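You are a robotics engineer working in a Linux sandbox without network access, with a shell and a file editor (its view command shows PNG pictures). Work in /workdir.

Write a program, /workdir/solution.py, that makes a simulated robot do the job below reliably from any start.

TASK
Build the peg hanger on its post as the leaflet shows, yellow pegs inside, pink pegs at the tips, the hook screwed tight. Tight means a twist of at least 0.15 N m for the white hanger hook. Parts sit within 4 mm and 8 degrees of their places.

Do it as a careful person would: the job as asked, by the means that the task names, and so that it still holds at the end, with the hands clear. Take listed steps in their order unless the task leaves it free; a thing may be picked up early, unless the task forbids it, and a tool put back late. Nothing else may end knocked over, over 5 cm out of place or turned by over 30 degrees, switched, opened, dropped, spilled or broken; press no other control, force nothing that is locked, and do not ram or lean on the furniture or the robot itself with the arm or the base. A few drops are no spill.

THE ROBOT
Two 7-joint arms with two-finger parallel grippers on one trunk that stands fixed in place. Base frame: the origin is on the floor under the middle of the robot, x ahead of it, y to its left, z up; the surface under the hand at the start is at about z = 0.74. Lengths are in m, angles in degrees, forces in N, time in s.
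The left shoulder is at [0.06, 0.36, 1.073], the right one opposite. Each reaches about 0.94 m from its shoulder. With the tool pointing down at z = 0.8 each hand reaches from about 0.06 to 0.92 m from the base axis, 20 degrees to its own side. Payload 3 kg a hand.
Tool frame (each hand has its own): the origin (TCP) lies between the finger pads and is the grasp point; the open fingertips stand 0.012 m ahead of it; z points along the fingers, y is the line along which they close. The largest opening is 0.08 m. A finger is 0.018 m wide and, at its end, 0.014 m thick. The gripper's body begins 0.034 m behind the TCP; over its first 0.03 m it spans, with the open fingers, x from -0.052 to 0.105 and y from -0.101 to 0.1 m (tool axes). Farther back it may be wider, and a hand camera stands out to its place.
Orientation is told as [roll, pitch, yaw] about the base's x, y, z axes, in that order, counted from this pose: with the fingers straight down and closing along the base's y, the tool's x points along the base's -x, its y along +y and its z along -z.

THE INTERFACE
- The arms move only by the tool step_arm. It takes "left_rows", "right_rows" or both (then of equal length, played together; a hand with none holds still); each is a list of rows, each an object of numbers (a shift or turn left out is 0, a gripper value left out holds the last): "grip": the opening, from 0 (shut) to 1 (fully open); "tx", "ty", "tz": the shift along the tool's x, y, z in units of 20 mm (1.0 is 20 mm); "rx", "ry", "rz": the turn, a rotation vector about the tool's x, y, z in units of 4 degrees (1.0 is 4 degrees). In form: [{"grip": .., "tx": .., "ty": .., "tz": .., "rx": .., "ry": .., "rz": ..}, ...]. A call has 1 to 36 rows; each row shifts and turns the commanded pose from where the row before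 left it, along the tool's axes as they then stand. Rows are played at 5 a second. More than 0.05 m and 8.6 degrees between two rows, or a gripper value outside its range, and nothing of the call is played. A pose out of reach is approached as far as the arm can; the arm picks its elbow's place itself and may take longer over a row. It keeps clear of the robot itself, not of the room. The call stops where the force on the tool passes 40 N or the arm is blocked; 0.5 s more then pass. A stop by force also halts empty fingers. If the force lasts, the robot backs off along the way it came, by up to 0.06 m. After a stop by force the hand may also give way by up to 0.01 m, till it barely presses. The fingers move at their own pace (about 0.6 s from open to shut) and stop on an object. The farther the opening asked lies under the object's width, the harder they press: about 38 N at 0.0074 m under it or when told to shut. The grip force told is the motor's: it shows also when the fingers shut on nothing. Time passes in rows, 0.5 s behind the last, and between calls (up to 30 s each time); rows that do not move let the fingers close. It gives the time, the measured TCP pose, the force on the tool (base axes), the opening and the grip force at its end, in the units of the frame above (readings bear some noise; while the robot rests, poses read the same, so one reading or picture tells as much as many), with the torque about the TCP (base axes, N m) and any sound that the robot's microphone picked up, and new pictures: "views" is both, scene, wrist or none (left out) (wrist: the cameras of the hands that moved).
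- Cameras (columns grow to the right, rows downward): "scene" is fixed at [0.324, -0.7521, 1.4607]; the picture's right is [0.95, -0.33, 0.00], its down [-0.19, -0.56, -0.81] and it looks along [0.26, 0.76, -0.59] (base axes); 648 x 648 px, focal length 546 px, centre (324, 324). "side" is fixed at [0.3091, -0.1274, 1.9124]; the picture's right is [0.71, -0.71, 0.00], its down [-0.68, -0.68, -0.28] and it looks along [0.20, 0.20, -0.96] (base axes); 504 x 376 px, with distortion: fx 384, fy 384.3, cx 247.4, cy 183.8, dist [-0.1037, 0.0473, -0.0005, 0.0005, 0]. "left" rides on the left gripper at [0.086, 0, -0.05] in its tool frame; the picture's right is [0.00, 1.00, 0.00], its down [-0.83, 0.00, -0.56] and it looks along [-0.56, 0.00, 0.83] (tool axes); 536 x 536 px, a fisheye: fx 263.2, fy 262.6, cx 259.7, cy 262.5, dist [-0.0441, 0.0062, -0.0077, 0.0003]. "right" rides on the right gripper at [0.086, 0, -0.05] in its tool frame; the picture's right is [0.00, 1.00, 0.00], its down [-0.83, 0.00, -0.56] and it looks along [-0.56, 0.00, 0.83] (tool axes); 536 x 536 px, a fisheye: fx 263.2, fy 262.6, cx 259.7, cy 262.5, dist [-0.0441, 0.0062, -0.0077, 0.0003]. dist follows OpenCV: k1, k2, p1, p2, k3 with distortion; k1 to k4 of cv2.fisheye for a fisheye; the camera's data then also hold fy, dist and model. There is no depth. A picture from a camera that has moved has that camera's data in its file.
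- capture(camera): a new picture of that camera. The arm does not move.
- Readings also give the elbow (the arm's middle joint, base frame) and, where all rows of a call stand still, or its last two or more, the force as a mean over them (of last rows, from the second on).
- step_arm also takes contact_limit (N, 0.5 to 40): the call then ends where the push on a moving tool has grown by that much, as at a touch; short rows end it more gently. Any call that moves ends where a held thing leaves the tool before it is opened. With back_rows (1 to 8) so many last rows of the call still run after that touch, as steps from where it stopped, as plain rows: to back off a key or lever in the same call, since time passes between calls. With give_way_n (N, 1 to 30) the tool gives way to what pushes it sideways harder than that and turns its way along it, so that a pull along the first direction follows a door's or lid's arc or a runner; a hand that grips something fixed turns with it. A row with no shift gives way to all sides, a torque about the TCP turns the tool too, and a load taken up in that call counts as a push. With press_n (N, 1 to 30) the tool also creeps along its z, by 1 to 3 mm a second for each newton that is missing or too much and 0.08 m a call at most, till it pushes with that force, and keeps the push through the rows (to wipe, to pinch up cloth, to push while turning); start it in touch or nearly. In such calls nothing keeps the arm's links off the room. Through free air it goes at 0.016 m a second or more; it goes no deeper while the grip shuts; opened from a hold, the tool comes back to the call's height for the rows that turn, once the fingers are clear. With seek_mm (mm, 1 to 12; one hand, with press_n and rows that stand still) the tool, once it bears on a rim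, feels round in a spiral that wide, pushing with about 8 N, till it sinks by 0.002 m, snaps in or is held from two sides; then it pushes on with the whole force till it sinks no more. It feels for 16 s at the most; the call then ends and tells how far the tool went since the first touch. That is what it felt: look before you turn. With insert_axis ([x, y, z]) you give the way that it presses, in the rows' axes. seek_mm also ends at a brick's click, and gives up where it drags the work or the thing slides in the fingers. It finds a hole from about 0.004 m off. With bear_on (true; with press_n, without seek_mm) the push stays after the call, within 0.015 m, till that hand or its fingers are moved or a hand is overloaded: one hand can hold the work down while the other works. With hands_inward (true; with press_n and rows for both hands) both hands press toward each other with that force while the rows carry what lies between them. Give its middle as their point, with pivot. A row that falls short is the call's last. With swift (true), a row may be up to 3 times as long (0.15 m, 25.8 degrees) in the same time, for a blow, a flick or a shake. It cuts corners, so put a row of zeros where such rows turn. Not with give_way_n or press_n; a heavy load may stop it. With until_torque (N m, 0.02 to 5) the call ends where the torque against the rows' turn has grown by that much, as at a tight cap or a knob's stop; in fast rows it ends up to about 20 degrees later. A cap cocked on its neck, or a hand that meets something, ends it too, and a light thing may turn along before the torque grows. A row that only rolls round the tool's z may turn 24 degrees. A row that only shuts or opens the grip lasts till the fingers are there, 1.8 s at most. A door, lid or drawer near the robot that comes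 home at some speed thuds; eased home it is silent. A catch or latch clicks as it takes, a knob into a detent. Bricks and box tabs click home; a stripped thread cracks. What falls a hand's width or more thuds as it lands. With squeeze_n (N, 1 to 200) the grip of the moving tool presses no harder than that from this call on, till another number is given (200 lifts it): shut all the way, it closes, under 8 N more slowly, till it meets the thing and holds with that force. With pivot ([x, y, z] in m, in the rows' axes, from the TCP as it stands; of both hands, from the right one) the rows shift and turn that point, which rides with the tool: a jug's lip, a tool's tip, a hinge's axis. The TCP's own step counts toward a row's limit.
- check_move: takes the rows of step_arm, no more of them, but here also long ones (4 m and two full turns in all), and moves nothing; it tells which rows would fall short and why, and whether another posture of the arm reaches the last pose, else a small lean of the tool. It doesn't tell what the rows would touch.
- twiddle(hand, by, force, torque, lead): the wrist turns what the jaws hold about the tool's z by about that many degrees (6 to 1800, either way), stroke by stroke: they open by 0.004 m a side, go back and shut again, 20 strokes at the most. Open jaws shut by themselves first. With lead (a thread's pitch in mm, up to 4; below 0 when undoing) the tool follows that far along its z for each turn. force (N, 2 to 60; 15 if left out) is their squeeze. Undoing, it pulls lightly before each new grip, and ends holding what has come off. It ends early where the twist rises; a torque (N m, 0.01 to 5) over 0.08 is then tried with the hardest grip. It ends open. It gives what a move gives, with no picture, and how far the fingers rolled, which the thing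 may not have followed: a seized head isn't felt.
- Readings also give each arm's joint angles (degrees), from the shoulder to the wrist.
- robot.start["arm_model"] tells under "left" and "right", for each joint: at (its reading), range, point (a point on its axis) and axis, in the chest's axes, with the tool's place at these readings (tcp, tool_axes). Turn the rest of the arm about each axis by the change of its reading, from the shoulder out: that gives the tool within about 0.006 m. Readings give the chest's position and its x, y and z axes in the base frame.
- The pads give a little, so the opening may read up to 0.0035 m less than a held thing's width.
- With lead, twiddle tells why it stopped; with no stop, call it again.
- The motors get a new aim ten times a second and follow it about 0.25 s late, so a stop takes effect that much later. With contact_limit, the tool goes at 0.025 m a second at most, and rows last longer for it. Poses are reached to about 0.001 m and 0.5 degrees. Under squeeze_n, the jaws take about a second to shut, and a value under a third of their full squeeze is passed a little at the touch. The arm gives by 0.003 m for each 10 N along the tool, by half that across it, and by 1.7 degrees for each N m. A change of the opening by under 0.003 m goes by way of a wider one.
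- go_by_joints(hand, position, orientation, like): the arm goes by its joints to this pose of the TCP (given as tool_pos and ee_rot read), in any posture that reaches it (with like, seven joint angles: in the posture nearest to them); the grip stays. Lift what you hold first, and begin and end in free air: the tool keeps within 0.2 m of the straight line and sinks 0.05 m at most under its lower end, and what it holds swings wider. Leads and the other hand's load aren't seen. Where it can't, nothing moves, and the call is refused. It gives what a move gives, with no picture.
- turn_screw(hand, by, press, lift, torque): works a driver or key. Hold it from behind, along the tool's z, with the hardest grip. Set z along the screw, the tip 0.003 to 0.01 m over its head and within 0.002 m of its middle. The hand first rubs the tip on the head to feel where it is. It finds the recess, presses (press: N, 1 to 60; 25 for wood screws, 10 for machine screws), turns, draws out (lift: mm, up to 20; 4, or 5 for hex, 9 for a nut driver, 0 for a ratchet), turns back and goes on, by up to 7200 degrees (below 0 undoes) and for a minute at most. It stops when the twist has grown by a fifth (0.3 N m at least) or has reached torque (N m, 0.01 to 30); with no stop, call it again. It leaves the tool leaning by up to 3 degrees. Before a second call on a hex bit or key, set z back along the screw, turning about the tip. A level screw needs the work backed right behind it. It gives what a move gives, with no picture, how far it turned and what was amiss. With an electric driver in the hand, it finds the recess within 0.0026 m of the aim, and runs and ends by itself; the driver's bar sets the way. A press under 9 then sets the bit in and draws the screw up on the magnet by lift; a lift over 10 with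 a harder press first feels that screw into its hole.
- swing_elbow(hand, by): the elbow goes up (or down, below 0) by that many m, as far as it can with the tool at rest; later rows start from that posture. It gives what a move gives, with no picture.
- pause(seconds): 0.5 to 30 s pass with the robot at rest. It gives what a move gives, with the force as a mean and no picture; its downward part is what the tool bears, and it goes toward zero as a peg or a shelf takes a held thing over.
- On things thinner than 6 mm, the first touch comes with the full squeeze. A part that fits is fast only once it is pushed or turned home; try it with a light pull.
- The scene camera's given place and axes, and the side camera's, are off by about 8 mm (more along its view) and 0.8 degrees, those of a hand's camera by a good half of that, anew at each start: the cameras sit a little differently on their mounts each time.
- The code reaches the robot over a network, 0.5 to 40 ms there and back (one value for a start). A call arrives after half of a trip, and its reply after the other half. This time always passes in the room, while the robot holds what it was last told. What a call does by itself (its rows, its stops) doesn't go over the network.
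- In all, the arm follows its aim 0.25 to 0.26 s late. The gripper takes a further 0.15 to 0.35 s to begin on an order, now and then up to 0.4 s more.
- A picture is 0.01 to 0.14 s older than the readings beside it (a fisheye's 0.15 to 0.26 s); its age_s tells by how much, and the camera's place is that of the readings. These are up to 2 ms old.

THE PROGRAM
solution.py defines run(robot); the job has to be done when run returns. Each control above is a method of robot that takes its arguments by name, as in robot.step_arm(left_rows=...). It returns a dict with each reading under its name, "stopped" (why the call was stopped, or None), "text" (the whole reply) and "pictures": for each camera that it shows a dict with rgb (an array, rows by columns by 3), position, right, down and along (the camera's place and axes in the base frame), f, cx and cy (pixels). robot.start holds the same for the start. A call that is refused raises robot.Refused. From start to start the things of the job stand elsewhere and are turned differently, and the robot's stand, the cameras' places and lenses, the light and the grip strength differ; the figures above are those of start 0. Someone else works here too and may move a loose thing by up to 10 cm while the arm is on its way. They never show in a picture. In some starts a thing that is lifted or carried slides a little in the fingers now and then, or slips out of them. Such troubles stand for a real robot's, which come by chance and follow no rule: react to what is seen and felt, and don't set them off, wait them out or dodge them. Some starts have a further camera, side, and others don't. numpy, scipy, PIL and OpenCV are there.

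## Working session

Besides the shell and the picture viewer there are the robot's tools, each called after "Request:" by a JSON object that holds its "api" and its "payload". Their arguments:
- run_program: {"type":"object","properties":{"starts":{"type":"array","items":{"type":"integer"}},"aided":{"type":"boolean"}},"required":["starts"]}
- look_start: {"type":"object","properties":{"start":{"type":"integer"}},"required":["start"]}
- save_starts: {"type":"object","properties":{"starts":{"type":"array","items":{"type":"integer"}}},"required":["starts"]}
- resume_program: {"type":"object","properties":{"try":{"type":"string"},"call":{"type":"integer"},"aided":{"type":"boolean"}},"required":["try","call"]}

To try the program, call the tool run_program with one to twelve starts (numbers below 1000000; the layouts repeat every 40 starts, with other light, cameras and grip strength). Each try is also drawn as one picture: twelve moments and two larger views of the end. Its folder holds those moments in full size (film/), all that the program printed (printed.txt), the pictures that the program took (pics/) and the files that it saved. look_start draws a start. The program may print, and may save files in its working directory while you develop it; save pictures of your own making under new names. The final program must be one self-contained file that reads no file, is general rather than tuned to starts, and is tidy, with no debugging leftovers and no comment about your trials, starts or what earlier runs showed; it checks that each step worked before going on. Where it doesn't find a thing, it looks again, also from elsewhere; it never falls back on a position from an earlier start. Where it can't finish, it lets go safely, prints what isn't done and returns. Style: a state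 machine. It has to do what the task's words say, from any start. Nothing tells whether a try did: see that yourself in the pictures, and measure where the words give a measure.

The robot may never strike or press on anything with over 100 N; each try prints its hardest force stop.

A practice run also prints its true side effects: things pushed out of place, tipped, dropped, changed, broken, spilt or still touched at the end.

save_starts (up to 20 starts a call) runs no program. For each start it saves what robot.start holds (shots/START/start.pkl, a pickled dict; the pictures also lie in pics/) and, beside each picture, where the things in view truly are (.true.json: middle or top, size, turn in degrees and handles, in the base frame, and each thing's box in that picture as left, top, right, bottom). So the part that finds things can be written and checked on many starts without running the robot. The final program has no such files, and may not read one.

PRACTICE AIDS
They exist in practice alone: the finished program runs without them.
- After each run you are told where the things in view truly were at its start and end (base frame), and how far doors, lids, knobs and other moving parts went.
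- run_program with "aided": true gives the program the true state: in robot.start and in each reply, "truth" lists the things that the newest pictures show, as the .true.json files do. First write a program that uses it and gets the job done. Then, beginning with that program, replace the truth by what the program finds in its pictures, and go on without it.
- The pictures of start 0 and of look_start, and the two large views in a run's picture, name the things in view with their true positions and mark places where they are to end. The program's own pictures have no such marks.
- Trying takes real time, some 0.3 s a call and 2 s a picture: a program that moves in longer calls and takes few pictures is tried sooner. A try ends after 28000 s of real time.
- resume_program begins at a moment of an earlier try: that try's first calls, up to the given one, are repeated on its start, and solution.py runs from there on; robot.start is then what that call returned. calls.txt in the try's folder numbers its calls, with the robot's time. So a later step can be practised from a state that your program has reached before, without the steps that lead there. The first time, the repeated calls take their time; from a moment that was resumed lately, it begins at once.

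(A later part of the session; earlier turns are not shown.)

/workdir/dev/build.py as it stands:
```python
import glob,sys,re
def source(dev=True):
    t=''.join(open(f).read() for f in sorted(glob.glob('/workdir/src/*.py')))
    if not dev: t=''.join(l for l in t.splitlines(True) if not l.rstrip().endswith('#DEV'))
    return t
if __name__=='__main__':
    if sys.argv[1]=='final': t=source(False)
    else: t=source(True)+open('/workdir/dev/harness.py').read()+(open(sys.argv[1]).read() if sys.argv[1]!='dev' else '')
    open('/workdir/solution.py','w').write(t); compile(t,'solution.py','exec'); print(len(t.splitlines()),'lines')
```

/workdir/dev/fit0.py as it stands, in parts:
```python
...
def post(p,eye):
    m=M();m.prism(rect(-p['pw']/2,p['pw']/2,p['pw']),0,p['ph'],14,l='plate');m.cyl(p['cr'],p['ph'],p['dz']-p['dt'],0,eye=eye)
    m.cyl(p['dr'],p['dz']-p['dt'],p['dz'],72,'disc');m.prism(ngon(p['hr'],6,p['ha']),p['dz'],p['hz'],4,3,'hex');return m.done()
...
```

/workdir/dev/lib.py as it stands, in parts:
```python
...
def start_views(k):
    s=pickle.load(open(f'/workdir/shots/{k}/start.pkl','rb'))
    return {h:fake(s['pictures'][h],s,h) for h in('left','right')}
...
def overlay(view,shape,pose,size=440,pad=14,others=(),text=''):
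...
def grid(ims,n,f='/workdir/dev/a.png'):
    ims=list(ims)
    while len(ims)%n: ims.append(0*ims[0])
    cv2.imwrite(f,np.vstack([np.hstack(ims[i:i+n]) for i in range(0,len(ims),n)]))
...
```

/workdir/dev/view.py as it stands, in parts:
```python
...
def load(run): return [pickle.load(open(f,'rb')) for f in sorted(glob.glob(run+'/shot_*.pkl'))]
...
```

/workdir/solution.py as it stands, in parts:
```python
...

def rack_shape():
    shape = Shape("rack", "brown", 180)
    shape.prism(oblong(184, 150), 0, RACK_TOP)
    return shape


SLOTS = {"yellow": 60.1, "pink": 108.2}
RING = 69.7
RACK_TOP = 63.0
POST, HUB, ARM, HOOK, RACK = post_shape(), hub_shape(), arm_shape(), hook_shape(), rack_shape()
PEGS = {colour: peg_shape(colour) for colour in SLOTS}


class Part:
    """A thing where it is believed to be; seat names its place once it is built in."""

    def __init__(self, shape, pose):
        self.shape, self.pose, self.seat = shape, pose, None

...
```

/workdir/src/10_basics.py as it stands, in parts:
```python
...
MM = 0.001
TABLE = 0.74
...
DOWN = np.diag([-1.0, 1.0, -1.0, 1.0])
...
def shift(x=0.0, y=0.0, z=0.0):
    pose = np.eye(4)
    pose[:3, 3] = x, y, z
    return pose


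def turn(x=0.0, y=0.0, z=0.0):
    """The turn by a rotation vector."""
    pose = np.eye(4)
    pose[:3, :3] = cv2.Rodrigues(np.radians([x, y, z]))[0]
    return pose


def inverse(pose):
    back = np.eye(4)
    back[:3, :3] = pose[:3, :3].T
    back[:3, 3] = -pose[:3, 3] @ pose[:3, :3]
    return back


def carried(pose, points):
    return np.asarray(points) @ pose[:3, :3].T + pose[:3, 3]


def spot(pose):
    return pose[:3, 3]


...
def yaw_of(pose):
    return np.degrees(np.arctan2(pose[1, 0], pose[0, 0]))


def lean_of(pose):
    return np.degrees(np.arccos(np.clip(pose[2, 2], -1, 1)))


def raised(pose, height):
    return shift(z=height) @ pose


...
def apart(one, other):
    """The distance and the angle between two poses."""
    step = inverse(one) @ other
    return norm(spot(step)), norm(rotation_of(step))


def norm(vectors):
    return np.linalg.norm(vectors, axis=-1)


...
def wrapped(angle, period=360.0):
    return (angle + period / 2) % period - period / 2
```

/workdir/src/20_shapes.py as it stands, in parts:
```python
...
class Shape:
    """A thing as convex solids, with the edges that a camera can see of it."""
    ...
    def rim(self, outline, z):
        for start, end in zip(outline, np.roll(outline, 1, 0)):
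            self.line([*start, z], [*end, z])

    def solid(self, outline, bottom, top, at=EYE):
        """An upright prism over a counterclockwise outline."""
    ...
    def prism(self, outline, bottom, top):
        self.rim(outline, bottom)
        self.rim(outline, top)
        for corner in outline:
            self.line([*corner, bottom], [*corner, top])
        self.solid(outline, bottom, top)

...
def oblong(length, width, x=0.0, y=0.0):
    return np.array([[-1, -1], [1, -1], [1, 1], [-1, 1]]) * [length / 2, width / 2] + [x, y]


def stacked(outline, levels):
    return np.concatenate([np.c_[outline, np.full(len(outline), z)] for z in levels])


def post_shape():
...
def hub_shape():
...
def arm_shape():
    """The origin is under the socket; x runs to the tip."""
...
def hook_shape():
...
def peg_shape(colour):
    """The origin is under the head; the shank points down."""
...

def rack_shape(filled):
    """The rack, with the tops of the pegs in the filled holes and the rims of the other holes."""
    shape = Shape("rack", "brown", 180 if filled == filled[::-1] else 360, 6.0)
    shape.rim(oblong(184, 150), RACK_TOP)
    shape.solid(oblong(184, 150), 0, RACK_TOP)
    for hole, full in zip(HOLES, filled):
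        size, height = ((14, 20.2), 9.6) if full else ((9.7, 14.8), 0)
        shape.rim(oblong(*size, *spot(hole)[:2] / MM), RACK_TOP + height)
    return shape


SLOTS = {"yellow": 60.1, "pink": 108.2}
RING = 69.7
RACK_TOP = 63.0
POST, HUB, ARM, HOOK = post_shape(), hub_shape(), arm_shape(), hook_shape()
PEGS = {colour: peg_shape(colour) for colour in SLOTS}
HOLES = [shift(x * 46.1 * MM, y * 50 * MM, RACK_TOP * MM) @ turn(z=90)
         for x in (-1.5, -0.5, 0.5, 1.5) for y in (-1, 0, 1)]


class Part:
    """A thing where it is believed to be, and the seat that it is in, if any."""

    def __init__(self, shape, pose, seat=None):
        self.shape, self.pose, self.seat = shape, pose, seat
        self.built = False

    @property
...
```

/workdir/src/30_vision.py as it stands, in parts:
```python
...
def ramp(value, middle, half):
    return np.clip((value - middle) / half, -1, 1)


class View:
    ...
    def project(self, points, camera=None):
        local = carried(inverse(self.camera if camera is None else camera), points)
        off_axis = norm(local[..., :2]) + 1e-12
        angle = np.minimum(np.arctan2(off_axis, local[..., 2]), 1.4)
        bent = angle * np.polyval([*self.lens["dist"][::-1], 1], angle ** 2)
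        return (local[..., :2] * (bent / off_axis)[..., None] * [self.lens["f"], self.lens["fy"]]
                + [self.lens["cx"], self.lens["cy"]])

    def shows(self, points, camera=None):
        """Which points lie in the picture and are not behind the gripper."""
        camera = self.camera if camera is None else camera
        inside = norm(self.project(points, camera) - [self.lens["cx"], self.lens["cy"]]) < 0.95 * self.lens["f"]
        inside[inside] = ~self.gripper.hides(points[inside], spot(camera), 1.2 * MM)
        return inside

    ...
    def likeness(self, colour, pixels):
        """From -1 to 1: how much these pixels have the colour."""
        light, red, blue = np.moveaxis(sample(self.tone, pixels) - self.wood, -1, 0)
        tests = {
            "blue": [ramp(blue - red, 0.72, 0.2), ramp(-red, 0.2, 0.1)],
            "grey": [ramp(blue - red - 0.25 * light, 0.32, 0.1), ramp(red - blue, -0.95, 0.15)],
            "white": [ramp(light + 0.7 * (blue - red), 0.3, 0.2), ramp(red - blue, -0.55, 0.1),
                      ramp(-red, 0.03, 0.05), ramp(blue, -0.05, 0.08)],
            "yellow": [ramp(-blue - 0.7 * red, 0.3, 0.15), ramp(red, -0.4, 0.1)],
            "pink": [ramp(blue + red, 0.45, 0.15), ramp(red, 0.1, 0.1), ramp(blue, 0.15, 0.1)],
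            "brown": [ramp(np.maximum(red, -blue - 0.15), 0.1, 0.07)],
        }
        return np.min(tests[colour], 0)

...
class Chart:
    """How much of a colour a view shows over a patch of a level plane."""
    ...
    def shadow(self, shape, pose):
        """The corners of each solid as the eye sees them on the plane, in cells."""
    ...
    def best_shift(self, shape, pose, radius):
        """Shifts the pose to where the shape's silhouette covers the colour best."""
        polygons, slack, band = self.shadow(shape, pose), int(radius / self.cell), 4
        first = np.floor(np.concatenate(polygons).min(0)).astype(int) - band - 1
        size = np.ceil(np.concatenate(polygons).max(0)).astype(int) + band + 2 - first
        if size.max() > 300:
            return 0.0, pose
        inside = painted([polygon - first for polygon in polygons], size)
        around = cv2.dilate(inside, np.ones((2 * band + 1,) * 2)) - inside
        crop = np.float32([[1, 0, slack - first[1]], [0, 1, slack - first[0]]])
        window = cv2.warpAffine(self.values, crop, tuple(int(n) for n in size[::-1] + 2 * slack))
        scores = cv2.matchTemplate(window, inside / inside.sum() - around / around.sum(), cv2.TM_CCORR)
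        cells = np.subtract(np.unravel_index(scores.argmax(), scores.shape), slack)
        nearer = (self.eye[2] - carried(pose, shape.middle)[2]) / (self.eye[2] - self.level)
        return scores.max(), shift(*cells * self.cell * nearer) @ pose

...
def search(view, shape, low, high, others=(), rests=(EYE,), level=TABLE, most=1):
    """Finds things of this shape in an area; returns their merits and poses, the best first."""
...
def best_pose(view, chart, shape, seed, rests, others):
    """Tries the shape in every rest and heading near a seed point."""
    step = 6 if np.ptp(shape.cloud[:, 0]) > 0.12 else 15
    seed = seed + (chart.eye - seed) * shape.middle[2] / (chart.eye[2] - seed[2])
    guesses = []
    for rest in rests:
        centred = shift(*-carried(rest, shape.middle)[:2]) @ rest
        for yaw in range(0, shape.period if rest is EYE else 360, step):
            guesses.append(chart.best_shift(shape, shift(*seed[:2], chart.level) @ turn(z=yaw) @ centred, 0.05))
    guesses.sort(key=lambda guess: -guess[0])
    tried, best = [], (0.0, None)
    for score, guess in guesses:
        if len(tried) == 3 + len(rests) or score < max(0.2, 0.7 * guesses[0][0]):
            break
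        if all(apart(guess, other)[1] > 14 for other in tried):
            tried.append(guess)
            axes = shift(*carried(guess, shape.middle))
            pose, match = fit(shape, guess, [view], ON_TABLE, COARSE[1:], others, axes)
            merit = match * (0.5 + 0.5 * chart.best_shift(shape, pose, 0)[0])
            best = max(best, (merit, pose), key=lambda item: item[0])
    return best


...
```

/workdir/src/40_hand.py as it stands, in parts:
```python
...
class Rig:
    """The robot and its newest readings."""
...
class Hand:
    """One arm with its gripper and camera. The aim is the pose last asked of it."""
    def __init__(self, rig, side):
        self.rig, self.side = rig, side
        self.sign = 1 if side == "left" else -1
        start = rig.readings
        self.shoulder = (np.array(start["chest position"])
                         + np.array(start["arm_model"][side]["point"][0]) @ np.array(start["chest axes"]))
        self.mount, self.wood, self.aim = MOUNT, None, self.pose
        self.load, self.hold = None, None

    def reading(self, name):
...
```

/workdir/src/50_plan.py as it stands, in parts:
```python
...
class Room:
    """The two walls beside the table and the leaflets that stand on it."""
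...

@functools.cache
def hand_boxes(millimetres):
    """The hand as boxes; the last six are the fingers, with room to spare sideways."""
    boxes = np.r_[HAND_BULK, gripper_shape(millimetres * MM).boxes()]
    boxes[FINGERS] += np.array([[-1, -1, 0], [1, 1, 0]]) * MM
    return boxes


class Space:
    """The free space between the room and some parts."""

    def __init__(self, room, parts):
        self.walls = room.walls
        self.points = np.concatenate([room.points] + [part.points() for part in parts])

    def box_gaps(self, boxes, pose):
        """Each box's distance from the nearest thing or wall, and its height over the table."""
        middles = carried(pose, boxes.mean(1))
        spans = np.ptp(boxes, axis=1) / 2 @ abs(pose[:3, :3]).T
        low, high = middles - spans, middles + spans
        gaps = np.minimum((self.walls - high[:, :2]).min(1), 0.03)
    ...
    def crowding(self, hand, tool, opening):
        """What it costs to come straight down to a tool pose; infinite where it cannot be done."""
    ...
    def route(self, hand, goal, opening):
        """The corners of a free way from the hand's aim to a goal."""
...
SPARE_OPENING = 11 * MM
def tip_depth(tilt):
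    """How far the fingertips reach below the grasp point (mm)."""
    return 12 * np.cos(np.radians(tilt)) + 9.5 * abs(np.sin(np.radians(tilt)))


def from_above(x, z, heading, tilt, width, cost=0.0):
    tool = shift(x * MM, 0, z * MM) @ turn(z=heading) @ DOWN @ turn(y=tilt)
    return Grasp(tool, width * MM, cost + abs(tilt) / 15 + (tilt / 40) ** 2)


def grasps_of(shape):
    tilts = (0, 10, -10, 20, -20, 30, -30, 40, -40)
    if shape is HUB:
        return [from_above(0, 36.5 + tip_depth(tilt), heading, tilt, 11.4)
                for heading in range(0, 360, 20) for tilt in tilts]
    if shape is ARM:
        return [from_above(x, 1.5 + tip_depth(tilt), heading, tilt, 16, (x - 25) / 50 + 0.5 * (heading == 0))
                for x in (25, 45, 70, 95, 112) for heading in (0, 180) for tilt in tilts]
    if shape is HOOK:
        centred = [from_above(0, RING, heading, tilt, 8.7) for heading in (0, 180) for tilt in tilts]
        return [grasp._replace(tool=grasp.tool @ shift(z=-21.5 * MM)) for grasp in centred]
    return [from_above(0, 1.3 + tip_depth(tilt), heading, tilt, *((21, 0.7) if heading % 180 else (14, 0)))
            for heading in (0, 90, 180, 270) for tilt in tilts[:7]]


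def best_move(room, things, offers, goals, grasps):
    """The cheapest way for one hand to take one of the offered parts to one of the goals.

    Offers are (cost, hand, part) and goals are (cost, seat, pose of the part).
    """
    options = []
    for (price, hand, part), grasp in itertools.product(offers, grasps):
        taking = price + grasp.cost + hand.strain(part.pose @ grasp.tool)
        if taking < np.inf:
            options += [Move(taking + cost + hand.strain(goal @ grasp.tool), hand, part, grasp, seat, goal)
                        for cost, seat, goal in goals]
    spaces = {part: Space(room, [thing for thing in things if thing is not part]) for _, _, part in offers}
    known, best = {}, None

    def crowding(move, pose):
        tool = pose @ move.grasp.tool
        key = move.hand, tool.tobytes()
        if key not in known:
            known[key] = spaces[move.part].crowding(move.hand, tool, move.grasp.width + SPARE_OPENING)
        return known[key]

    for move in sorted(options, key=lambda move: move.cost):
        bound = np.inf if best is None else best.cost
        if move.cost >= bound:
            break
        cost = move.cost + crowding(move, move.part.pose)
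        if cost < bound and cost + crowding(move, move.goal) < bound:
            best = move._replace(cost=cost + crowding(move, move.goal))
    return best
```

View /workdir/dev/a.png

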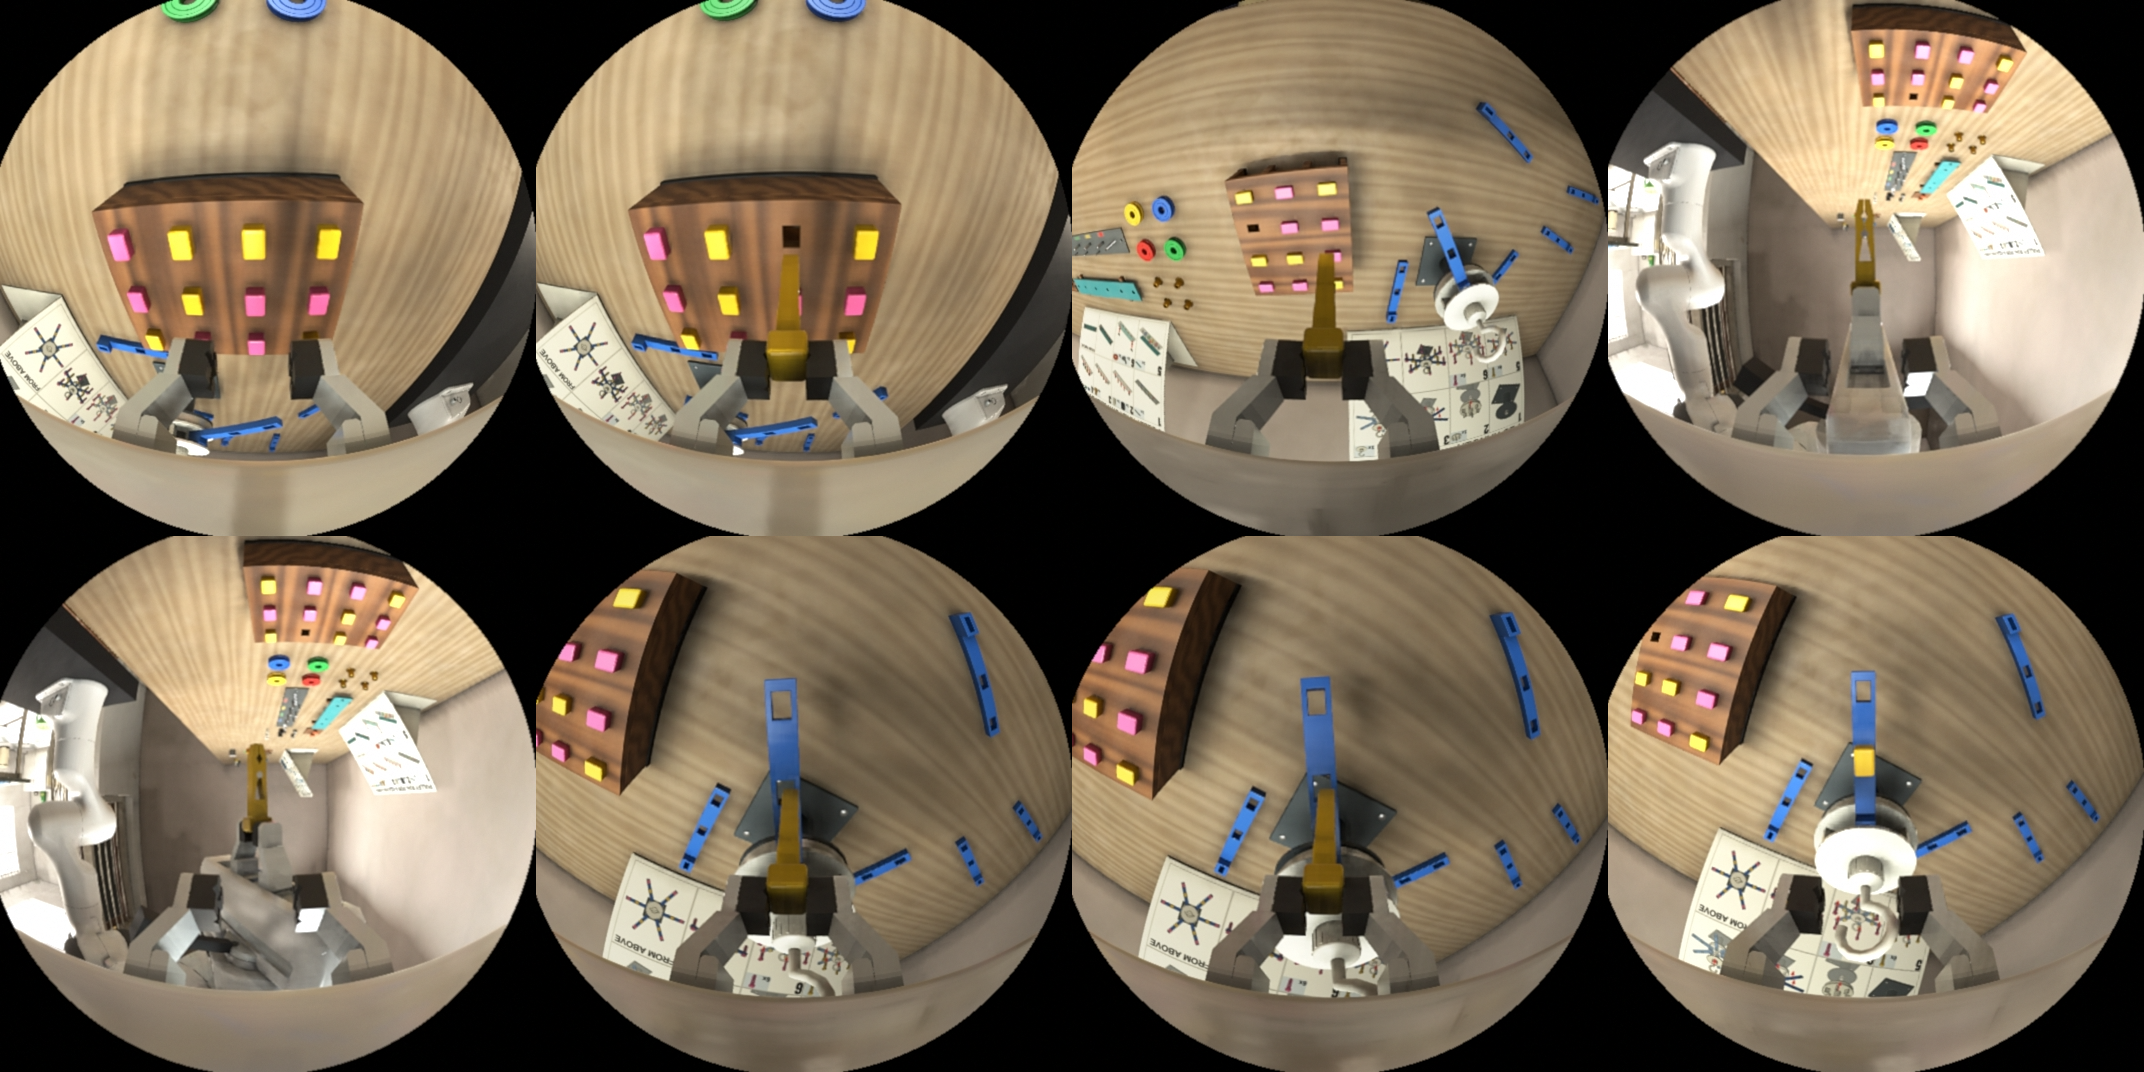

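```bash
cd /workdir/dev; cat > t8.py <<'E'
from lib import *
L=pickle.load(open('layouts.pkl','rb'));ims=[];RACK=rack_shape([True]*12)
for k in (1,15,17,9,16,8):
    r=start_views(k)['right'];T=[p for n,p in L[k]['parts'] if n=='rack'][0]
    S=search(r,RACK,(.35,-.45),(1,.3),[Part(POST,L[k]['parts'][0][1])])
    P=S[0][1] if S else T
    ims.append(overlay(r,RACK,P,size=330,text=str(k)))
    c=spot(T)[:2]
    ch=[Chart(r,col,c-.2,c+.2,TABLE,[]).values[::-1,::-1] for col in('brown','yellow','pink')]
    ims.append(cv2.resize(np.uint8(np.dstack([ch[0],ch[1],ch[2]])*255),(330,330)));print(k,r.wood)
grid(ims,4)
E
python t8.py
```

```text
1 [ 4.92684     0.10196783 -0.15829048]
15 [ 4.6940775   0.16718729 -0.18399653]
17 [ 4.886793    0.12696335 -0.2594617 ]
9 [ 4.833684    0.16880292 -0.2187324 ]
16 [ 5.125928    0.1445297  -0.21507728]
8 [ 4.8525853   0.1047537  -0.17371918]
```

View /workdir/dev/a.png

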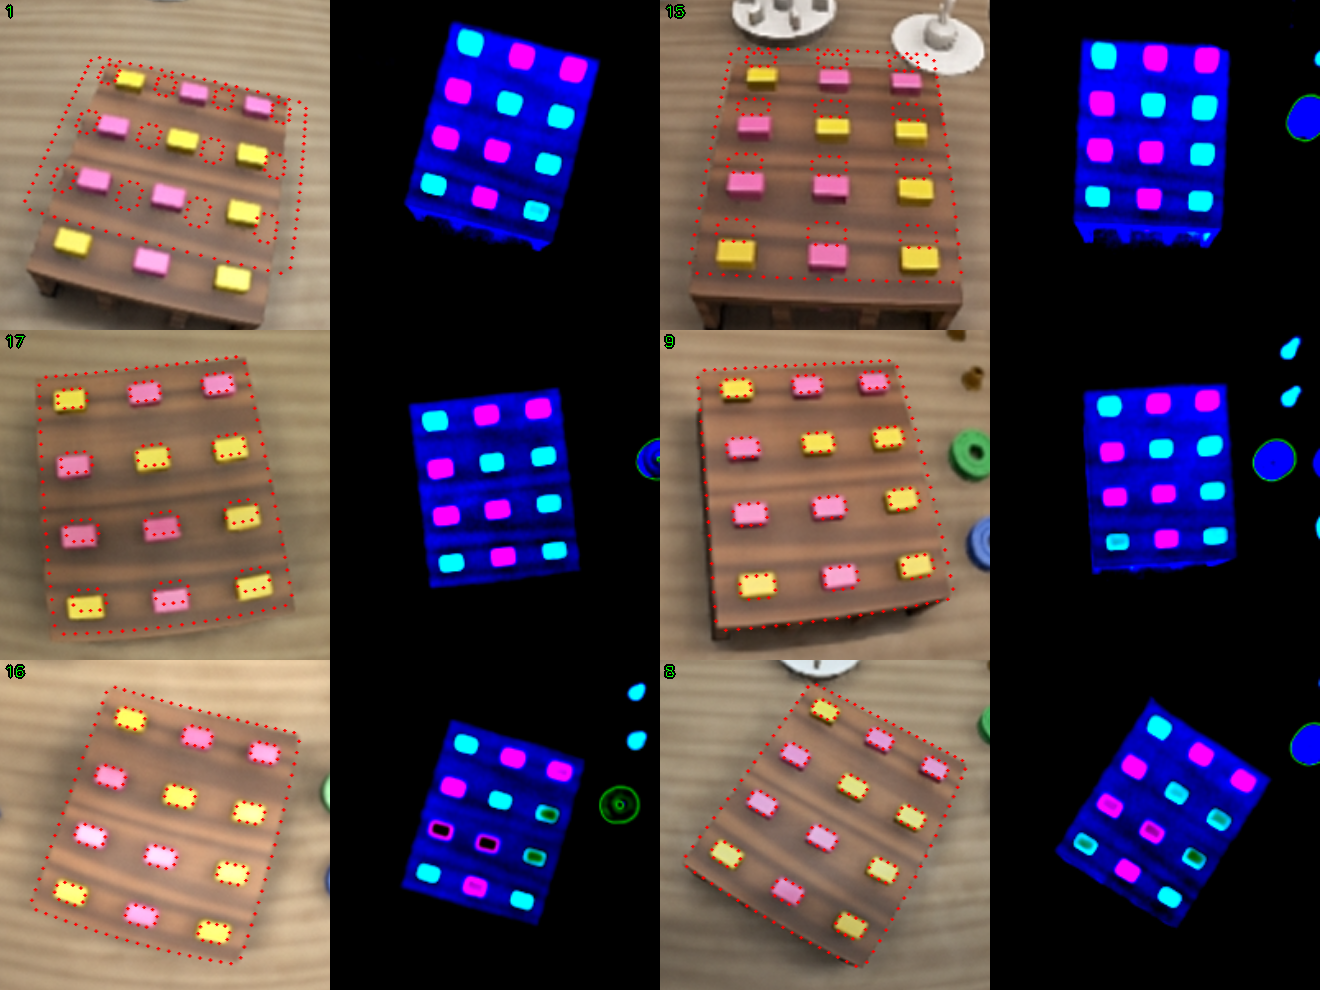

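```bash
cd /workdir; python - <<'E'
f='src/20_shapes.py';t=open(f).read()
a=t.index('def rack_shape(filled)');b=t.index('SLOTS = {')
t=t[:a]+'''def rack_shape():
    shape = Shape("rack", None, 180, 6.0)
    shape.rim(oblong(184, 150), RACK_TOP)
    shape.solid(oblong(184, 150), 0, RACK_TOP)
    for hole in HOLES:
        shape.rim(oblong(9.7, 14.8, *spot(hole)[:2] / MM), RACK_TOP)
    return shape


def heads_shape():
    """The peg heads of a full rack, in the rack's frame."""
    shape = Shape("pegs in the rack", "yellow or pink", 180, 6.0)
    for hole in HOLES:
        shape.prism(oblong(14, 20.2, *spot(hole)[:2] / MM), RACK_TOP + 0.4, RACK_TOP + 9.6)
    return shape


'''+t[b:]
t=t.replace('''POST, HUB, ARM, HOOK = post_shape(), hub_shape(), arm_shape(), hook_shape()
PEGS = {colour: peg_shape(colour) for colour in SLOTS}
''','')
t=t.replace('''for y in (-1, 0, 1)]

''','''for y in (-1, 0, 1)]
POST, HUB, ARM, HOOK = post_shape(), hub_shape(), arm_shape(), hook_shape()
RACK, HEADS = rack_shape(), heads_shape()
PEGS = {colour: peg_shape(colour) for colour in SLOTS}

''')
open(f,'w').write(t)
f='src/30_vision.py';t=open(f).read()
t=t.replace('''            "brown": [ramp(np.maximum(red, -blue - 0.15), 0.1, 0.07)],
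        }
        return np.min(tests[colour], 0)''','''        }
        return np.max([np.min(tests[name], 0) for name in colour.split(" or ")], 0)''')
t=t.replace('band = self.shadow(shape, pose), int(radius / self.cell), 4','band = self.shadow(shape, pose), int(radius / self.cell), 4')
open(f,'w').write(t)
E
cd dev; cat > t8.py <<'E'
from lib import *
L=pickle.load(open('layouts.pkl','rb'));ims=[]
for k in range(20):
    r=start_views(k)['right'];T=[p for n,p in L[k]['parts'] if n=='rack'][0]
    t=time.time();S=search(r,HEADS,(.35,-.45),(1,.3),[Part(POST,L[k]['parts'][0][1])])
    if not S: print(k,'none');continue
    m,P=S[0];d=apart(T,P)
    cols='';mm=[]
    for h in HOLES:
        px=r.project(carried(P@h,PEGS['pink'].cloud[PEGS['pink'].cloud[:,2]>.009]*[.9,.9,1]))[None]
        y,p=r.likeness('yellow',px).mean(),r.likeness('pink',px).mean();cols+='Y' if y>p else 'P';mm.append((max(y,p),min(y,p)))
    mm=np.array(mm)
    print(k,round(m,2),round(d[0]*1e3,1),round(wrapped(d[1],180),1),cols,mm[:,0].min().round(2),mm[:,1].max().round(2),round(time.time()-t,1))
E
python t8.py
```

```text
0 0.59 53.2 0.1 PPPYPYYPPYYP -1.0 -1.0 0.4
1 0.37 49.9 -0.5 PPPYPPPYYPPY -1.0 -1.0 0.6
2 0.57 43.7 0.6 YPPYYPPPYPPP -1.0 -1.0 0.2
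3 0.71 3.3 0.0 YPYYPPYYPPPY 0.32 -1.0 0.2
4 0.56 41.7 -0.6 PPPYPPPYYPPY -1.0 -1.0 0.4
5 0.46 1.0 0.7 YPYYPPYYPPPY 0.48 -1.0 0.2
6 0.57 48.4 0.3 PPPYPYYPPYYP -1.0 -1.0 0.2
7 0.72 1.6 0.1 YPYYPPYYPPPY 0.92 -1.0 0.2
8 0.52 41.8 -0.2 PPPYPPPYYPPY -1.0 -1.0 0.3
9 0.5 7.4 0.5 YPYYPPYYPPPY 0.71 -1.0 0.4
10 0.55 39.6 0.4 YPPYYPPPYPPP -1.0 -1.0 0.3
11 0.58 44.5 0.1 PPPYPYYPPYYP -1.0 -1.0 0.3
12 0.64 1.8 -0.4 YPPPYYPPYYPY 0.92 -1.0 0.3
13 0.58 42.4 -0.2 PPPYPPPYYPPY -1.0 -1.0 0.3
14 0.39 6.4 0.5 YPYYPPYYPPPY 0.69 -1.0 0.2
15 0.46 36.2 0.6 YPPYYPPPYPPP -1.0 -1.0 0.5
16 0.44 44.9 -0.2 PPPYPPPYYPPY -1.0 -1.0 0.5
17 0.29 43.6 0.2 YPPYYPPPYPPP -1.0 -1.0 0.6
18 0.47 43.3 0.2 YPPYYPPPYPPP -1.0 -1.0 0.5
19 0.52 42.2 1.0 YPPYYPPPYPPP -1.0 -1.0 0.4
```

```bash
cd /workdir; python - <<'E'
f='src/30_vision.py';t=open(f).read()
t=t.replace('''    step = 6 if np.ptp(shape.cloud[:, 0]) > 0.12 else 15
''','''    step = 6 if np.ptp(shape.cloud[:, 0]) > 0.12 else 15
    radius = max(0.05, np.ptp(shape.cloud[:, 1]) - 0.02)
''').replace("@ turn(z=yaw) @ centred, 0.05))","@ turn(z=yaw) @ centred, radius))")
open(f,'w').write(t)
E
cd dev; python t8.py
```

```text
0 0.77 7.1 0.1 YPYYPPYYPPPY 0.88 -1.0 0.3
1 0.47 4.1 -0.8 YPPPYYPPYYPY 0.62 -1.0 0.4
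2 0.73 3.5 0.6 YPYYPPYYPPPY 0.61 -1.0 0.2
3 0.71 3.3 0.0 YPYYPPYYPPPY 0.31 -1.0 0.2
4 0.76 5.6 -0.6 YPPPYYPPYYPY 0.93 -1.0 0.3
5 0.47 1.0 0.7 YPYYPPYYPPPY 0.48 -1.0 0.2
6 0.71 8.4 0.3 YPYYPPYYPPPY 0.91 -1.0 0.2
7 0.72 1.6 0.1 YPYYPPYYPPPY 0.92 -1.0 0.2
8 0.67 6.0 -0.3 YPPPYYPPYYPY 0.22 -1.0 0.3
9 0.49 7.5 0.4 YPYYPPYYPPPY 0.72 -1.0 0.5
10 0.7 6.3 0.4 YPYYPPYYPPPY 0.72 -1.0 0.2
11 0.63 1.9 0.1 YPYYPPYYPPPY 0.83 -1.0 0.3
12 0.64 1.8 -0.4 YPPPYYPPYYPY 0.92 -1.0 0.4
13 0.7 8.7 -0.3 YPPPYYPPYYPY 0.5 -1.0 0.4
14 0.39 6.4 0.5 YPYYPPYYPPPY 0.69 -1.0 0.3
15 0.55 11.4 -0.5 YPPPYYPPYYPY 0.84 -1.0 0.3
16 0.67 1.9 -0.3 YPPPYYPPYYPY -0.03 -1.0 0.4
17 0.33 2.8 0.2 YPYYPPYYPPPY 0.59 -1.0 0.5
18 0.69 9.4 0.2 YPYYPPYYPPPY 0.79 -1.0 0.3
19 0.63 3.8 1.0 YPYYPPYYPPPY 0.85 -1.0 0.4
```

```bash
cd /workdir; cat > src/55_model.py <<'E'


# ---------------------------------------------------------------- what is where

STEPS = {HUB: 1, ARM: 6, HOOK: 1, PEGS["yellow"]: 6, PEGS["pink"]: 6}
PEG_DEPTH = 58.5
HOOK_LOOSE, HOOK_TIGHT = 47.5, 38.0


class Seat:
    """A place on a parent. A part is engaged over the last stretch of its way down, the depth."""

    def __init__(self, parent, place, depth):
        self.parent, self.place, self.depth = parent, place, depth * MM

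    @property
    def pose(self):
        return self.place if self.parent is None else self.parent.pose @ self.place

    def poses(self, shape):
        """The upright poses in which a part fits."""
        upright = shift(*spot(self.pose)) @ turn(z=yaw_of(self.pose))
        return [upright @ turn(z=yaw) for yaw in range(0, 360, 30 if shape is HOOK else shape.period)]


class Bench:
    """The room, the post, the rack, the parts and their seats, as far as they are known."""

    def __init__(self):
        self.room, self.post, self.rack = Room(), None, None
        self.parts, self.holes = [], []
        self.seats = {shape: [] for shape in STEPS}

    def things(self, *but):
        return [thing for thing in (self.post, self.rack, *self.parts) if thing is not None and thing not in but]

    def space(self, *but):
        return Space(self.room, self.things(*but))

    def around(self, part):
        """The things that may hide some of a part."""
        return [thing for thing in self.things(part) if norm(thing.middle - part.middle) < 0.2]

    def built(self, shape):
        return [part for part in self.parts if part.shape is shape and part.seat in self.seats[shape]]

    def loose(self, shape):
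        return [part for part in self.parts if part.shape is shape and part.seat not in self.seats[shape]]

    def vacant(self, seats):
        return [seat for seat in seats if all(part.seat is not seat for part in self.parts)]

    def next_shape(self):
        return next((shape for shape, count in STEPS.items() if len(self.built(shape)) < count), None)

    def set_post(self, pose):
        self.post = Part(POST, pose)
        self.seats[HUB] = [Seat(self.post, shift(z=77.6 * MM) @ turn(z=30), 10.4)]

    def set_rack(self, pose):
        self.rack = Part(RACK, pose)
        self.holes = [Seat(self.rack, hole, PEG_DEPTH) for hole in HOLES]

    def put(self, part, seat):
        """Notes where a part sits, and the seats that it offers once it is built in."""
        part.seat = seat
        for seats in self.seats.values():
            seats[:] = [other for other in seats if other.parent is not part]
        if part in self.built(HUB):
            self.seats[ARM] = [Seat(part, turn(z=yaw) @ shift(36 * MM, 0, 18 * MM), 16.5) for yaw in range(0, 360, 60)]
            self.seats[HOOK] = [Seat(part, shift(z=HOOK_LOOSE * MM), 2.5)]
        if part in self.built(ARM):
            for colour, x in SLOTS.items():
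                self.seats[PEGS[colour]].append(Seat(part, shift(x * MM, 0, 9.8 * MM), PEG_DEPTH))

    def take_stock(self, views):
        """Adds what the views show of the rack and of the loose parts."""
        low, high = (0.3, -0.5), np.minimum(self.room.walls - 0.02, 1.05)
        if self.rack is None:
            found = [item for view in views for item in search(view, HEADS, low, high, self.things())]
            if found:
                self.set_rack(max(found, key=lambda item: item[0])[1])
        for hole in self.vacant(self.holes):
            self.read_hole(hole, views)
        for shape in (HUB, HOOK, ARM):
            seated = [part for part in self.parts if part.seat is not None]
            missing = STEPS[shape] - sum(part.shape is shape for part in seated)
            if missing > 0:
                fixed = [thing for thing in self.things() if thing.shape is not shape or thing in seated]
                found = [item for view in views for item in search(view, shape, low, high, fixed, most=missing)]
                self.merge(shape, found, missing)

    def read_hole(self, hole, views):
        for view in sorted(views, key=lambda view: norm(spot(view.camera) - spot(hole.pose))):
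            top = carried(hole.pose, stacked(np.r_[oblong(17, 11), oblong(17, 0), oblong(0, 11)], [9.6]) * MM)
            if view.shows(top).all():
                shares = {colour: view.likeness(colour, view.project(top)[None]).mean() for colour in PEGS}
                colour = max(shares, key=shares.get)
                if shares[colour] > -0.4:
                    self.parts.append(Part(PEGS[colour], hole.pose, hole))
                return

    def merge(self, shape, found, most):
        """Keeps the best of the new finds and, where they leave room, the parts known before."""
        known = [part for part in self.parts if part.shape is shape and part.seat is None]
        ranked = [(merit, Part(shape, pose)) for merit, pose in found] + [(0.42, part) for part in known]
        kept = []
        for merit, part in sorted(ranked, key=lambda item: -item[0]):
            if merit > 0.36 and all(norm(part.middle - other.middle) > 0.025 for other in kept):
                kept.append(part)
        self.parts = [part for part in self.parts if part not in known] + kept[:most]


# ---------------------------------------------------------------- what to move next

class Planner:
    """Picks the hand, the part, the grasp and the seat for the next move."""

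    def __init__(self, bench, hands):
        self.bench, self.hands = bench, hands

    def next_move(self, shape):
        parts = sorted(self.bench.loose(shape), key=lambda part: norm(part.middle - self.bench.post.middle))
        seats = self.bench.vacant(self.bench.seats[shape])
        if shape in PEGS.values():
            moves = [self.direct(parts, [seat]) for seat in seats]
            for seat, move in zip(seats, moves):
                relay = move is None and self.relayed(parts, [seat], self.bench.vacant(self.bench.holes) + seats)
                if relay:
                    return relay
            return max(filter(None, moves), key=lambda move: move.cost, default=None)
        for part in parts:
            move = self.direct([part], seats) or self.relayed([part], seats, self.table_seats(part))
            if move:
                return move
        return None

    def direct(self, parts, seats, surcharges=None, ignored=()):
        if not parts:
            return None
        shape = parts[0].shape
        offers = [(0.0 if hand.active else 0.5, hand, part) for hand in self.hands for part in parts]
        goals = [(self.hindrance(seat, parts) if surcharges is None else surcharges[seat], seat, pose)
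                 for seat in seats for pose in seat.poses(shape)]
        return best_move(self.bench.room, self.bench.things(*ignored), offers, goals, grasps_of(shape))

    def relayed(self, parts, seats, stops):
        """A move to a stop from which the part can be taken on to one of the seats."""
        shape, onward = parts[0].shape, {}
        for stop in stops:
            move = stop not in seats and self.direct([Part(shape, stop.pose)], seats, ignored=parts[:1] * (len(parts) == 1))
            if move:
                onward[stop] = move.cost + 2 * (stop in self.bench.seats[shape])
        return self.direct(parts, list(onward), onward)

    def hindrance(self, seat, parts):
        """How much an arm in this seat would be in the way of the arms that still lie around."""
        if parts[0].shape is not ARM:
            return 0.0
        middle = carried(seat.pose, ARM.middle)[:2]
        return sum(4 * max(0.0, 1 - norm(other.middle[:2] - middle) / 0.2)
                   for other in self.bench.loose(ARM) if other not in parts)

    def table_seats(self, part):
        """A few roomy places on the table."""
        points = self.bench.space(part).points[:, :2]
        places = np.mgrid[0.43:0.76:0.04, -0.15:0.41:0.04].reshape(2, -1).T
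        gaps = np.array([norm(points - place).min() for place in places])
        gaps = np.minimum(gaps, (self.bench.room.walls - places).min(1) - 0.06)
        gaps = np.minimum(gaps, norm(places - self.bench.post.middle[:2]) - 0.12)
        chosen = []
        for index in np.argsort(0.1 * abs(places[:, 1] - 0.1) - np.minimum(gaps, 0.12)):
            if gaps[index] > 0.075 and len(chosen) < 4 and all(norm(places[index] - other) > 0.09 for other in chosen):
                chosen.append(places[index])
        centred = shift(*-part.shape.middle[:2])
        return [Seat(None, shift(*place, TABLE) @ turn(z=yaw) @ centred, 0)
                for place in chosen for yaw in (range(0, 360, 60) if part.shape is ARM else [0])]
E
python - <<'E'
f='/workdir/src/40_hand.py';t=open(f).read()
t=t.replace("        self.load, self.hold = None, None\n","        self.load, self.hold, self.active = None, None, True\n")
open(f,'w').write(t)
f='/workdir/src/20_shapes.py';t=open(f).read()
t=t.replace("        self.built = False\n","")
open(f,'w').write(t)
E
cat > dev/sim.py <<'E'
from lib import *
import sys
L=pickle.load(open('/workdir/dev/layouts.pkl','rb'))
SH={'hub':HUB,'arm':ARM,'hook':HOOK}
def make(k,L=L):
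    s=pickle.load(open(f'/workdir/shots/{k%20}/start.pkl','rb'));rig=Rig(types.SimpleNamespace(start=s))
    hands=[Hand(rig,h) for h in('left','right')];b=Bench();b.room.walls=L[k]['walls'];b.room.points=L[k]['points']
    for n,P in L[k]['parts']:
        if n=='post': b.set_post(P)
        elif n=='rack': b.set_rack(P if abs(yaw_of(P))<90 else P@turn(z=180))
        else: b.parts.append(Part(SH[n],P))
    for h,c in zip(b.holes,'YPYYPPYYPPPY'): b.parts.append(Part(PEGS['yellow' if c=='Y' else 'pink'],h.pose,h))
    hands[0].aim=shift(.3,.36,1.15)@DOWN;hands[1].aim=shift(.3,-.4,1.15)@DOWN
    return b,hands
def sim(k,L=L,routes=True):
    b,hands=make(k,L);pl=Planner(b,hands);out=[];t=time.time();parks=[h.aim for h in hands]
    for n in range(34):
        sh=b.next_shape()
        if sh is None: break
        m=pl.next_move(sh)
        if not m: out.append('STUCK '+sh.name+str([(p.middle*1000).round() for p in b.loose(sh)][:3]));break
        h=m.hand;tool=m.part.pose@m.grasp.tool;final=m.seat in b.seats[sh];note=''
        def go(T,op,tag):
            try: b.space(h.load).route(h,T,op);r=''
            except Setback: r='!'+tag
            h.aim=T;return r
        for o,p in zip(hands,parks):
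            if o is not h and o.active and routes:
                try: b.space().route(o,p,.03)
                except Setback: note+='!park'
                o.aim=p
            o.active=o is h
        if routes:
            note+=go(raised(tool,.045),m.grasp.width+SPARE_OPENING,'a')
            h.aim=raised(tool,(m.part.seat.depth if m.part.seat else 0)+.015);h.load,h.hold=m.part,inverse(m.grasp.tool)
            note+=go(raised(m.goal@m.grasp.tool,m.seat.depth+.022),m.grasp.width,'c');h.load=None;h.aim=raised(m.goal@m.grasp.tool,.045)
        m.part.pose=m.goal@shift(z=-.0095*(sh is HOOK and final));b.put(m.part,m.seat)
        tilt=round(lean_of(m.grasp.tool@DOWN))
        out.append(('' if final else 'RELAY:')+h.side[0].upper()+sh.name[0]+(f'/{tilt}' if tilt else '')+('w' if m.grasp.width>.02 else '')+(f'({m.cost:.0f})' if m.cost>4 else '')+note)
    print(k,' '.join(out),f'{time.time()-t:.0f}s',flush=True)
if __name__=='__main__':
    for k in map(int,sys.argv[1:]): sim(k)
E
cd dev; export OMP_NUM_THREADS=1 OPENBLAS_NUM_THREADS=1; (python sim.py 0 1 2 3 4 5 6 7 8 9 > s1.txt 2>&1 &) ; timeout 550 python sim.py 10 11 12 13 14 15 16 17 18 19 > s2.txt 2>&1; sleep 5; cat s1.txt s2.txt
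```

```text
0 Rh/10 La La/10(4) La La La La Rh/10 Ly Ry Ly Ly Ly Ly Lp Lp Lp Lp Lp Rp 7s
1 Lh RELAY:La/40(7)!c La La La La STUCK arm[array([851., 208., 750.]), array([861., 406., 750.])] 9s
2 Rh La La La La La La/10 Rh/30(5) Ly/10 RELAY:Ry Ly/10 Ry Ry Ry Ry Lp/10 Rp/20 Lp/20 Rp Rp Rp 7s
3 Rh La/20(6) La/20 La La La La Rh/20 Ry Ly Ry Ly Ly RELAY:Ly/10w Ly Lp/10 Lp Lpw Lpw Lpw Rp 9s
4 Lh La/30(6)!c Ra La La La STUCK arm[array([835., 222., 750.])] 8s
5 STUCK hub[array([ 943., -271.,  765.])] 0s
6 Lh!c La La La La RELAY:La/30(7) La STUCK arm[array([633., -52., 750.])] 15s
7 Rh La Ra Ra La La RELAY:La La/10 Rh/10 Ly/10 Ly Ly Ry Ry Ry Rp/30w(4) Lp/10 Rp Lp Lp Rp 7s
10 Lh La La La La La STUCK arm[array([906., 354., 750.])] 2s
11 Lh/20 La/20(5) La La La La STUCK arm[array([888., 472., 750.])] 3s
12 Rh/40(6)!c Ra/10 La La La La La Rh/10 Ly Ry Ly Ly Ly Ly Lp Lp Lp Lp Lp Lp 7s
13 Lh La La La La(5) STUCK arm[array([711., 198., 750.]), array([803.,  88., 750.])] 13s
14 Rh La La Ra La La STUCK arm[array([ 657., -111.,  750.])] 7s
15 Rh/10 Ra(4) La La La La/10 STUCK arm[array([811., 116., 750.])] 6s
16 Rh/20 La La La La/10 La/10(4) STUCK arm[array([758., 156., 750.])] 10s
17 Lh La La La La La La/20 Rh/10 Ly Ry Ly Ly Ly Ly/10 Lp Lp Lp Lp Rp Rp 7s
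18 Rh La/10 Ra Ra La La STUCK arm[array([773., -10., 750.])] 8s
19 Lh Ra/40(8) Ra La La La La STUCK hook[array([ 916., -283.,  787.])] 2s
```

```bash
cd /workdir; python - <<'E'
f='/workdir/src/50_plan.py';t=open(f).read()
a=t.index('def grasps_of(shape)');b=t.index('def best_move')
t=t[:a]+'''@functools.cache
def grasps_of(shape):
    tilts = (0, 10, -10, 20, -20, 30, -30, 40, -40)
    if shape is HUB:
        return [from_above(0, 36.5 + tip_depth(tilt), heading, tilt, 11.4)
                for heading in range(0, 360, 20) for tilt in tilts]
    if shape is ARM:
        bar = [from_above(x, 1.5 + tip_depth(tilt), heading, tilt, 16, (x - 25) / 50 + 0.5 * (heading == 0))
               for x in (25, 45, 70, 95, 112) for heading in (0, 180) for tilt in tilts]
        return bar + [from_above(0.1, 11.3 + tip_depth(tilt), heading, tilt, 21, 1.5)
                      for heading in (90, 270) for tilt in tilts]
    if shape is HOOK:
        flat = [from_above(0, RING, heading, tilt, 8.7) for heading in (0, 180) for tilt in tilts]
        return ([grasp._replace(tool=grasp.tool @ shift(z=-21.5 * MM)) for grasp in flat]
                + [from_above(0, RING + 2, heading, tilt, 50.1, 3) for heading in (90, 270) for tilt in tilts])
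    return [from_above(0, 1.3 + tip_depth(tilt), heading, tilt, *((20.2, 0.7) if heading % 180 else (14, 0)))
            for heading in (0, 90, 180, 270) for tilt in tilts[:7]]


'''+t[b:]
open(f,'w').write(t)
f='/workdir/src/55_model.py';t=open(f).read()
a=t.index('    def next_move(self, shape)');b=t.index('    def hindrance')
t=t[:a]+'''    def next_move(self, shape):
        parts = sorted(self.bench.loose(shape), key=self.distance)
        seats = self.bench.vacant(self.bench.seats[shape])
        if shape in PEGS.values():
            moves = [self.direct(parts, [seat]) for seat in seats]
            for seat, move in zip(seats, moves):
                relay = move is None and self.relayed(parts, [seat], self.bench.vacant(self.bench.holes + seats))
                if relay:
                    return relay
            return max(filter(None, moves), key=lambda move: move.cost, default=None)
        for part in parts:
            move = self.direct([part], seats) or self.relayed([part], seats, self.table_seats(part))
            if move:
                return self.rescue(move) or move
        return None

    def distance(self, part):
        return norm(part.middle[:2] - self.bench.post.middle[:2])

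    def direct(self, parts, seats, surcharges=None, ignored=()):
        if not parts:
            return None
        shape = parts[0].shape
        offers = [(0.5 * (not hand.active) + 4 * min(self.distance(part), 0.25), hand, part)
                  for hand in self.hands for part in parts]
        goals = [(self.hindrance(seat, parts) if surcharges is None else surcharges[seat], seat, pose)
                 for seat in seats for pose in seat.poses(shape)]
        return best_move(self.bench.room, self.bench.things(*ignored), offers, goals, grasps_of(shape))

    def relayed(self, parts, seats, stops):
        """A move to a stop from which the part can be taken on to one of the seats."""
        shape, onward = parts[0].shape, {}
        for stop in stops:
            move = stop not in seats and self.direct([Part(shape, stop.pose)], seats, ignored=parts[:1] * (len(parts) == 1))
            if move:
                onward[stop] = move.cost + 2 * (stop in self.bench.seats[shape])
        return self.direct(parts, list(onward), onward)

    def rescue(self, move):
        """A move that first gets a part out of a corner in which this move would shut it."""
        placed = Part(move.part.shape, move.goal)
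        for part in self.bench.parts:
            if part.seat is None and part is not move.part and self.distance(part) < 0.3 and move.seat.parent:
                space = Space(self.bench.room, self.bench.things(part, move.part) + [placed])
                if not any(space.crowding(hand, part.pose @ grasp.tool, grasp.width + SPARE_OPENING) < 1.5
                           for grasp in grasps_of(part.shape) for hand in self.hands):
                    stops = self.table_seats(part)
                    rescue = self.direct([part], stops, dict.fromkeys(stops, 0.0))
                    if rescue:
                        return rescue
        return None

'''+t[b:]
open(f,'w').write(t)
E
cd dev; export OMP_NUM_THREADS=1 OPENBLAS_NUM_THREADS=1; (python sim.py 0 1 2 3 4 5 6 7 8 9 > s1.txt 2>&1 &) ; timeout 550 python sim.py 10 11 12 13 14 15 16 17 18 19 > s2.txt 2>&1; while pgrep -f sim.py >/dev/null; do sleep 1; [ $((++n)) -gt 30 ] && break; done; cat s1.txt s2.txt
```

```text
0 Rh/10 La La/10(5) La La La La Rh/10 Ly Ry Ly Ly Ly Ly Lp Lp Lp Lp Lp Rp 5s
1 Lh RELAY:La/10w(4) RELAY:La/10w(5) La La La La RELAY:La/20w(5) La La Rh/30w(9) Ly/10 Ry/10 Ly Ly Ly Ly Lp/10(4) Lp/10 Rp Lp Lp Lp 8s
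2 Rh La La La La La La/10 Rh/30(6) Ly/10 RELAY:Ry Ly/10 Ry Ry Ry Ry Lp/10 Rp/20 Lp/20 Rp Rp Rp 7s
3 Rh La/20(7) La/20(4) La La La La Rh/20 Ry Ly Ry Ly Ly RELAY:Ly/10w Ly Rp/20 Lp Lp Lp Lpw Lpw 9s
4 Lh La/30(7)!c RELAY:La/20w(6) La La La La La Rh/40(7) Ly Ly/10 Ry Ry Ry STUCK yellow peg[array([ 649., -277.,  779.])] 12s
5 STUCK hub[array([ 943., -271.,  765.])] 0s
6 Lh!c RELAY:Ra/20w(6) La La La La La RELAY:La/20w(6) La Rh/20 Ry Ly Ry Ly Ly Ly Lp/10 Lp Lp Lp Lp Rp 10s
7 Rh La Ra Ra La La RELAY:La(5) La/10 Rh/10 Ly/10 Ly Ly Ry Ry Ry Rp/30w(5) Lp/10 Rp Lp Lp Rp 6s
8 Rh La(7) La/20(6) La La La La Rh/30(5) Ly Ry Ly Ly Ly Ry Lp/10 Lp Lp Lp Rp Rp 7s
9 Lh La La La La La La/10 Rh/10 Ly Ry Ly Ly/10 Ly/10 Ry Lp Lp Lp Lp Rp Rp 5s
10 Lh La La La La La STUCK arm[array([906., 354., 750.])] 1s
11 Lh/20 La/20(6) La La La La RELAY:La/20w(6) La Rh/10 Ly/10 Ry Ly Ly Ly/10 Ly Rp/30w(7) Lp/10 Lp Lp Lp Lp/20 6s
12 Rh/40(7)!c Ra/10 La La La La La Rh/10 Ly Ry Ly Ly Ly Ly Lp Lp Lp Lp Lp Lp 5s
13 Lh RELAY:La/20w(6) La La La Ra/10(5) La(4) STUCK arm[array([803.,  88., 750.])] 10s
14 Rh La La Ra La La STUCK arm[array([ 657., -111.,  750.])] 13s
15 Rh/10 Ra(5) RELAY:La/10w(4) La La La La La/10 Rh/10 Ly/10(6) RELAY:Ry Ly Ly/20 Ry Ry Ry Rp/30w(5) Lp/20w(4) Lp/20 Rp Rp Rp 10s
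16 Rh/20 RELAY:Law(6)!c La La La La La/10 La/10 Rh/10 Ly Ry Ly Ly/10 Ry Ry Lp Lp Lp Lp Rp Rp 9s
17 Lh La La La La La La/20 Rh/10 Ly Ry Ly Ly Ly Ly/10 Lp Lp Lp Lp Rp Rp 5s
18 Rh RELAY:Ra/10w(6) La/10 Ra Ra Ra La La Rh Ry/10 Ly Ly/10 Ry Ry Ry Rp/20 Lp Lp Lp Lp/10 Rp 7s
19 Lh Ra/40(9) Ra La La La La Rh/30w(8) Ry(5) Ry(6) RELAY:Ry Ly(7) RELAY:Ry Ly Ry STUCK yellow peg[array([ 616., -281.,  779.])] 6s
```

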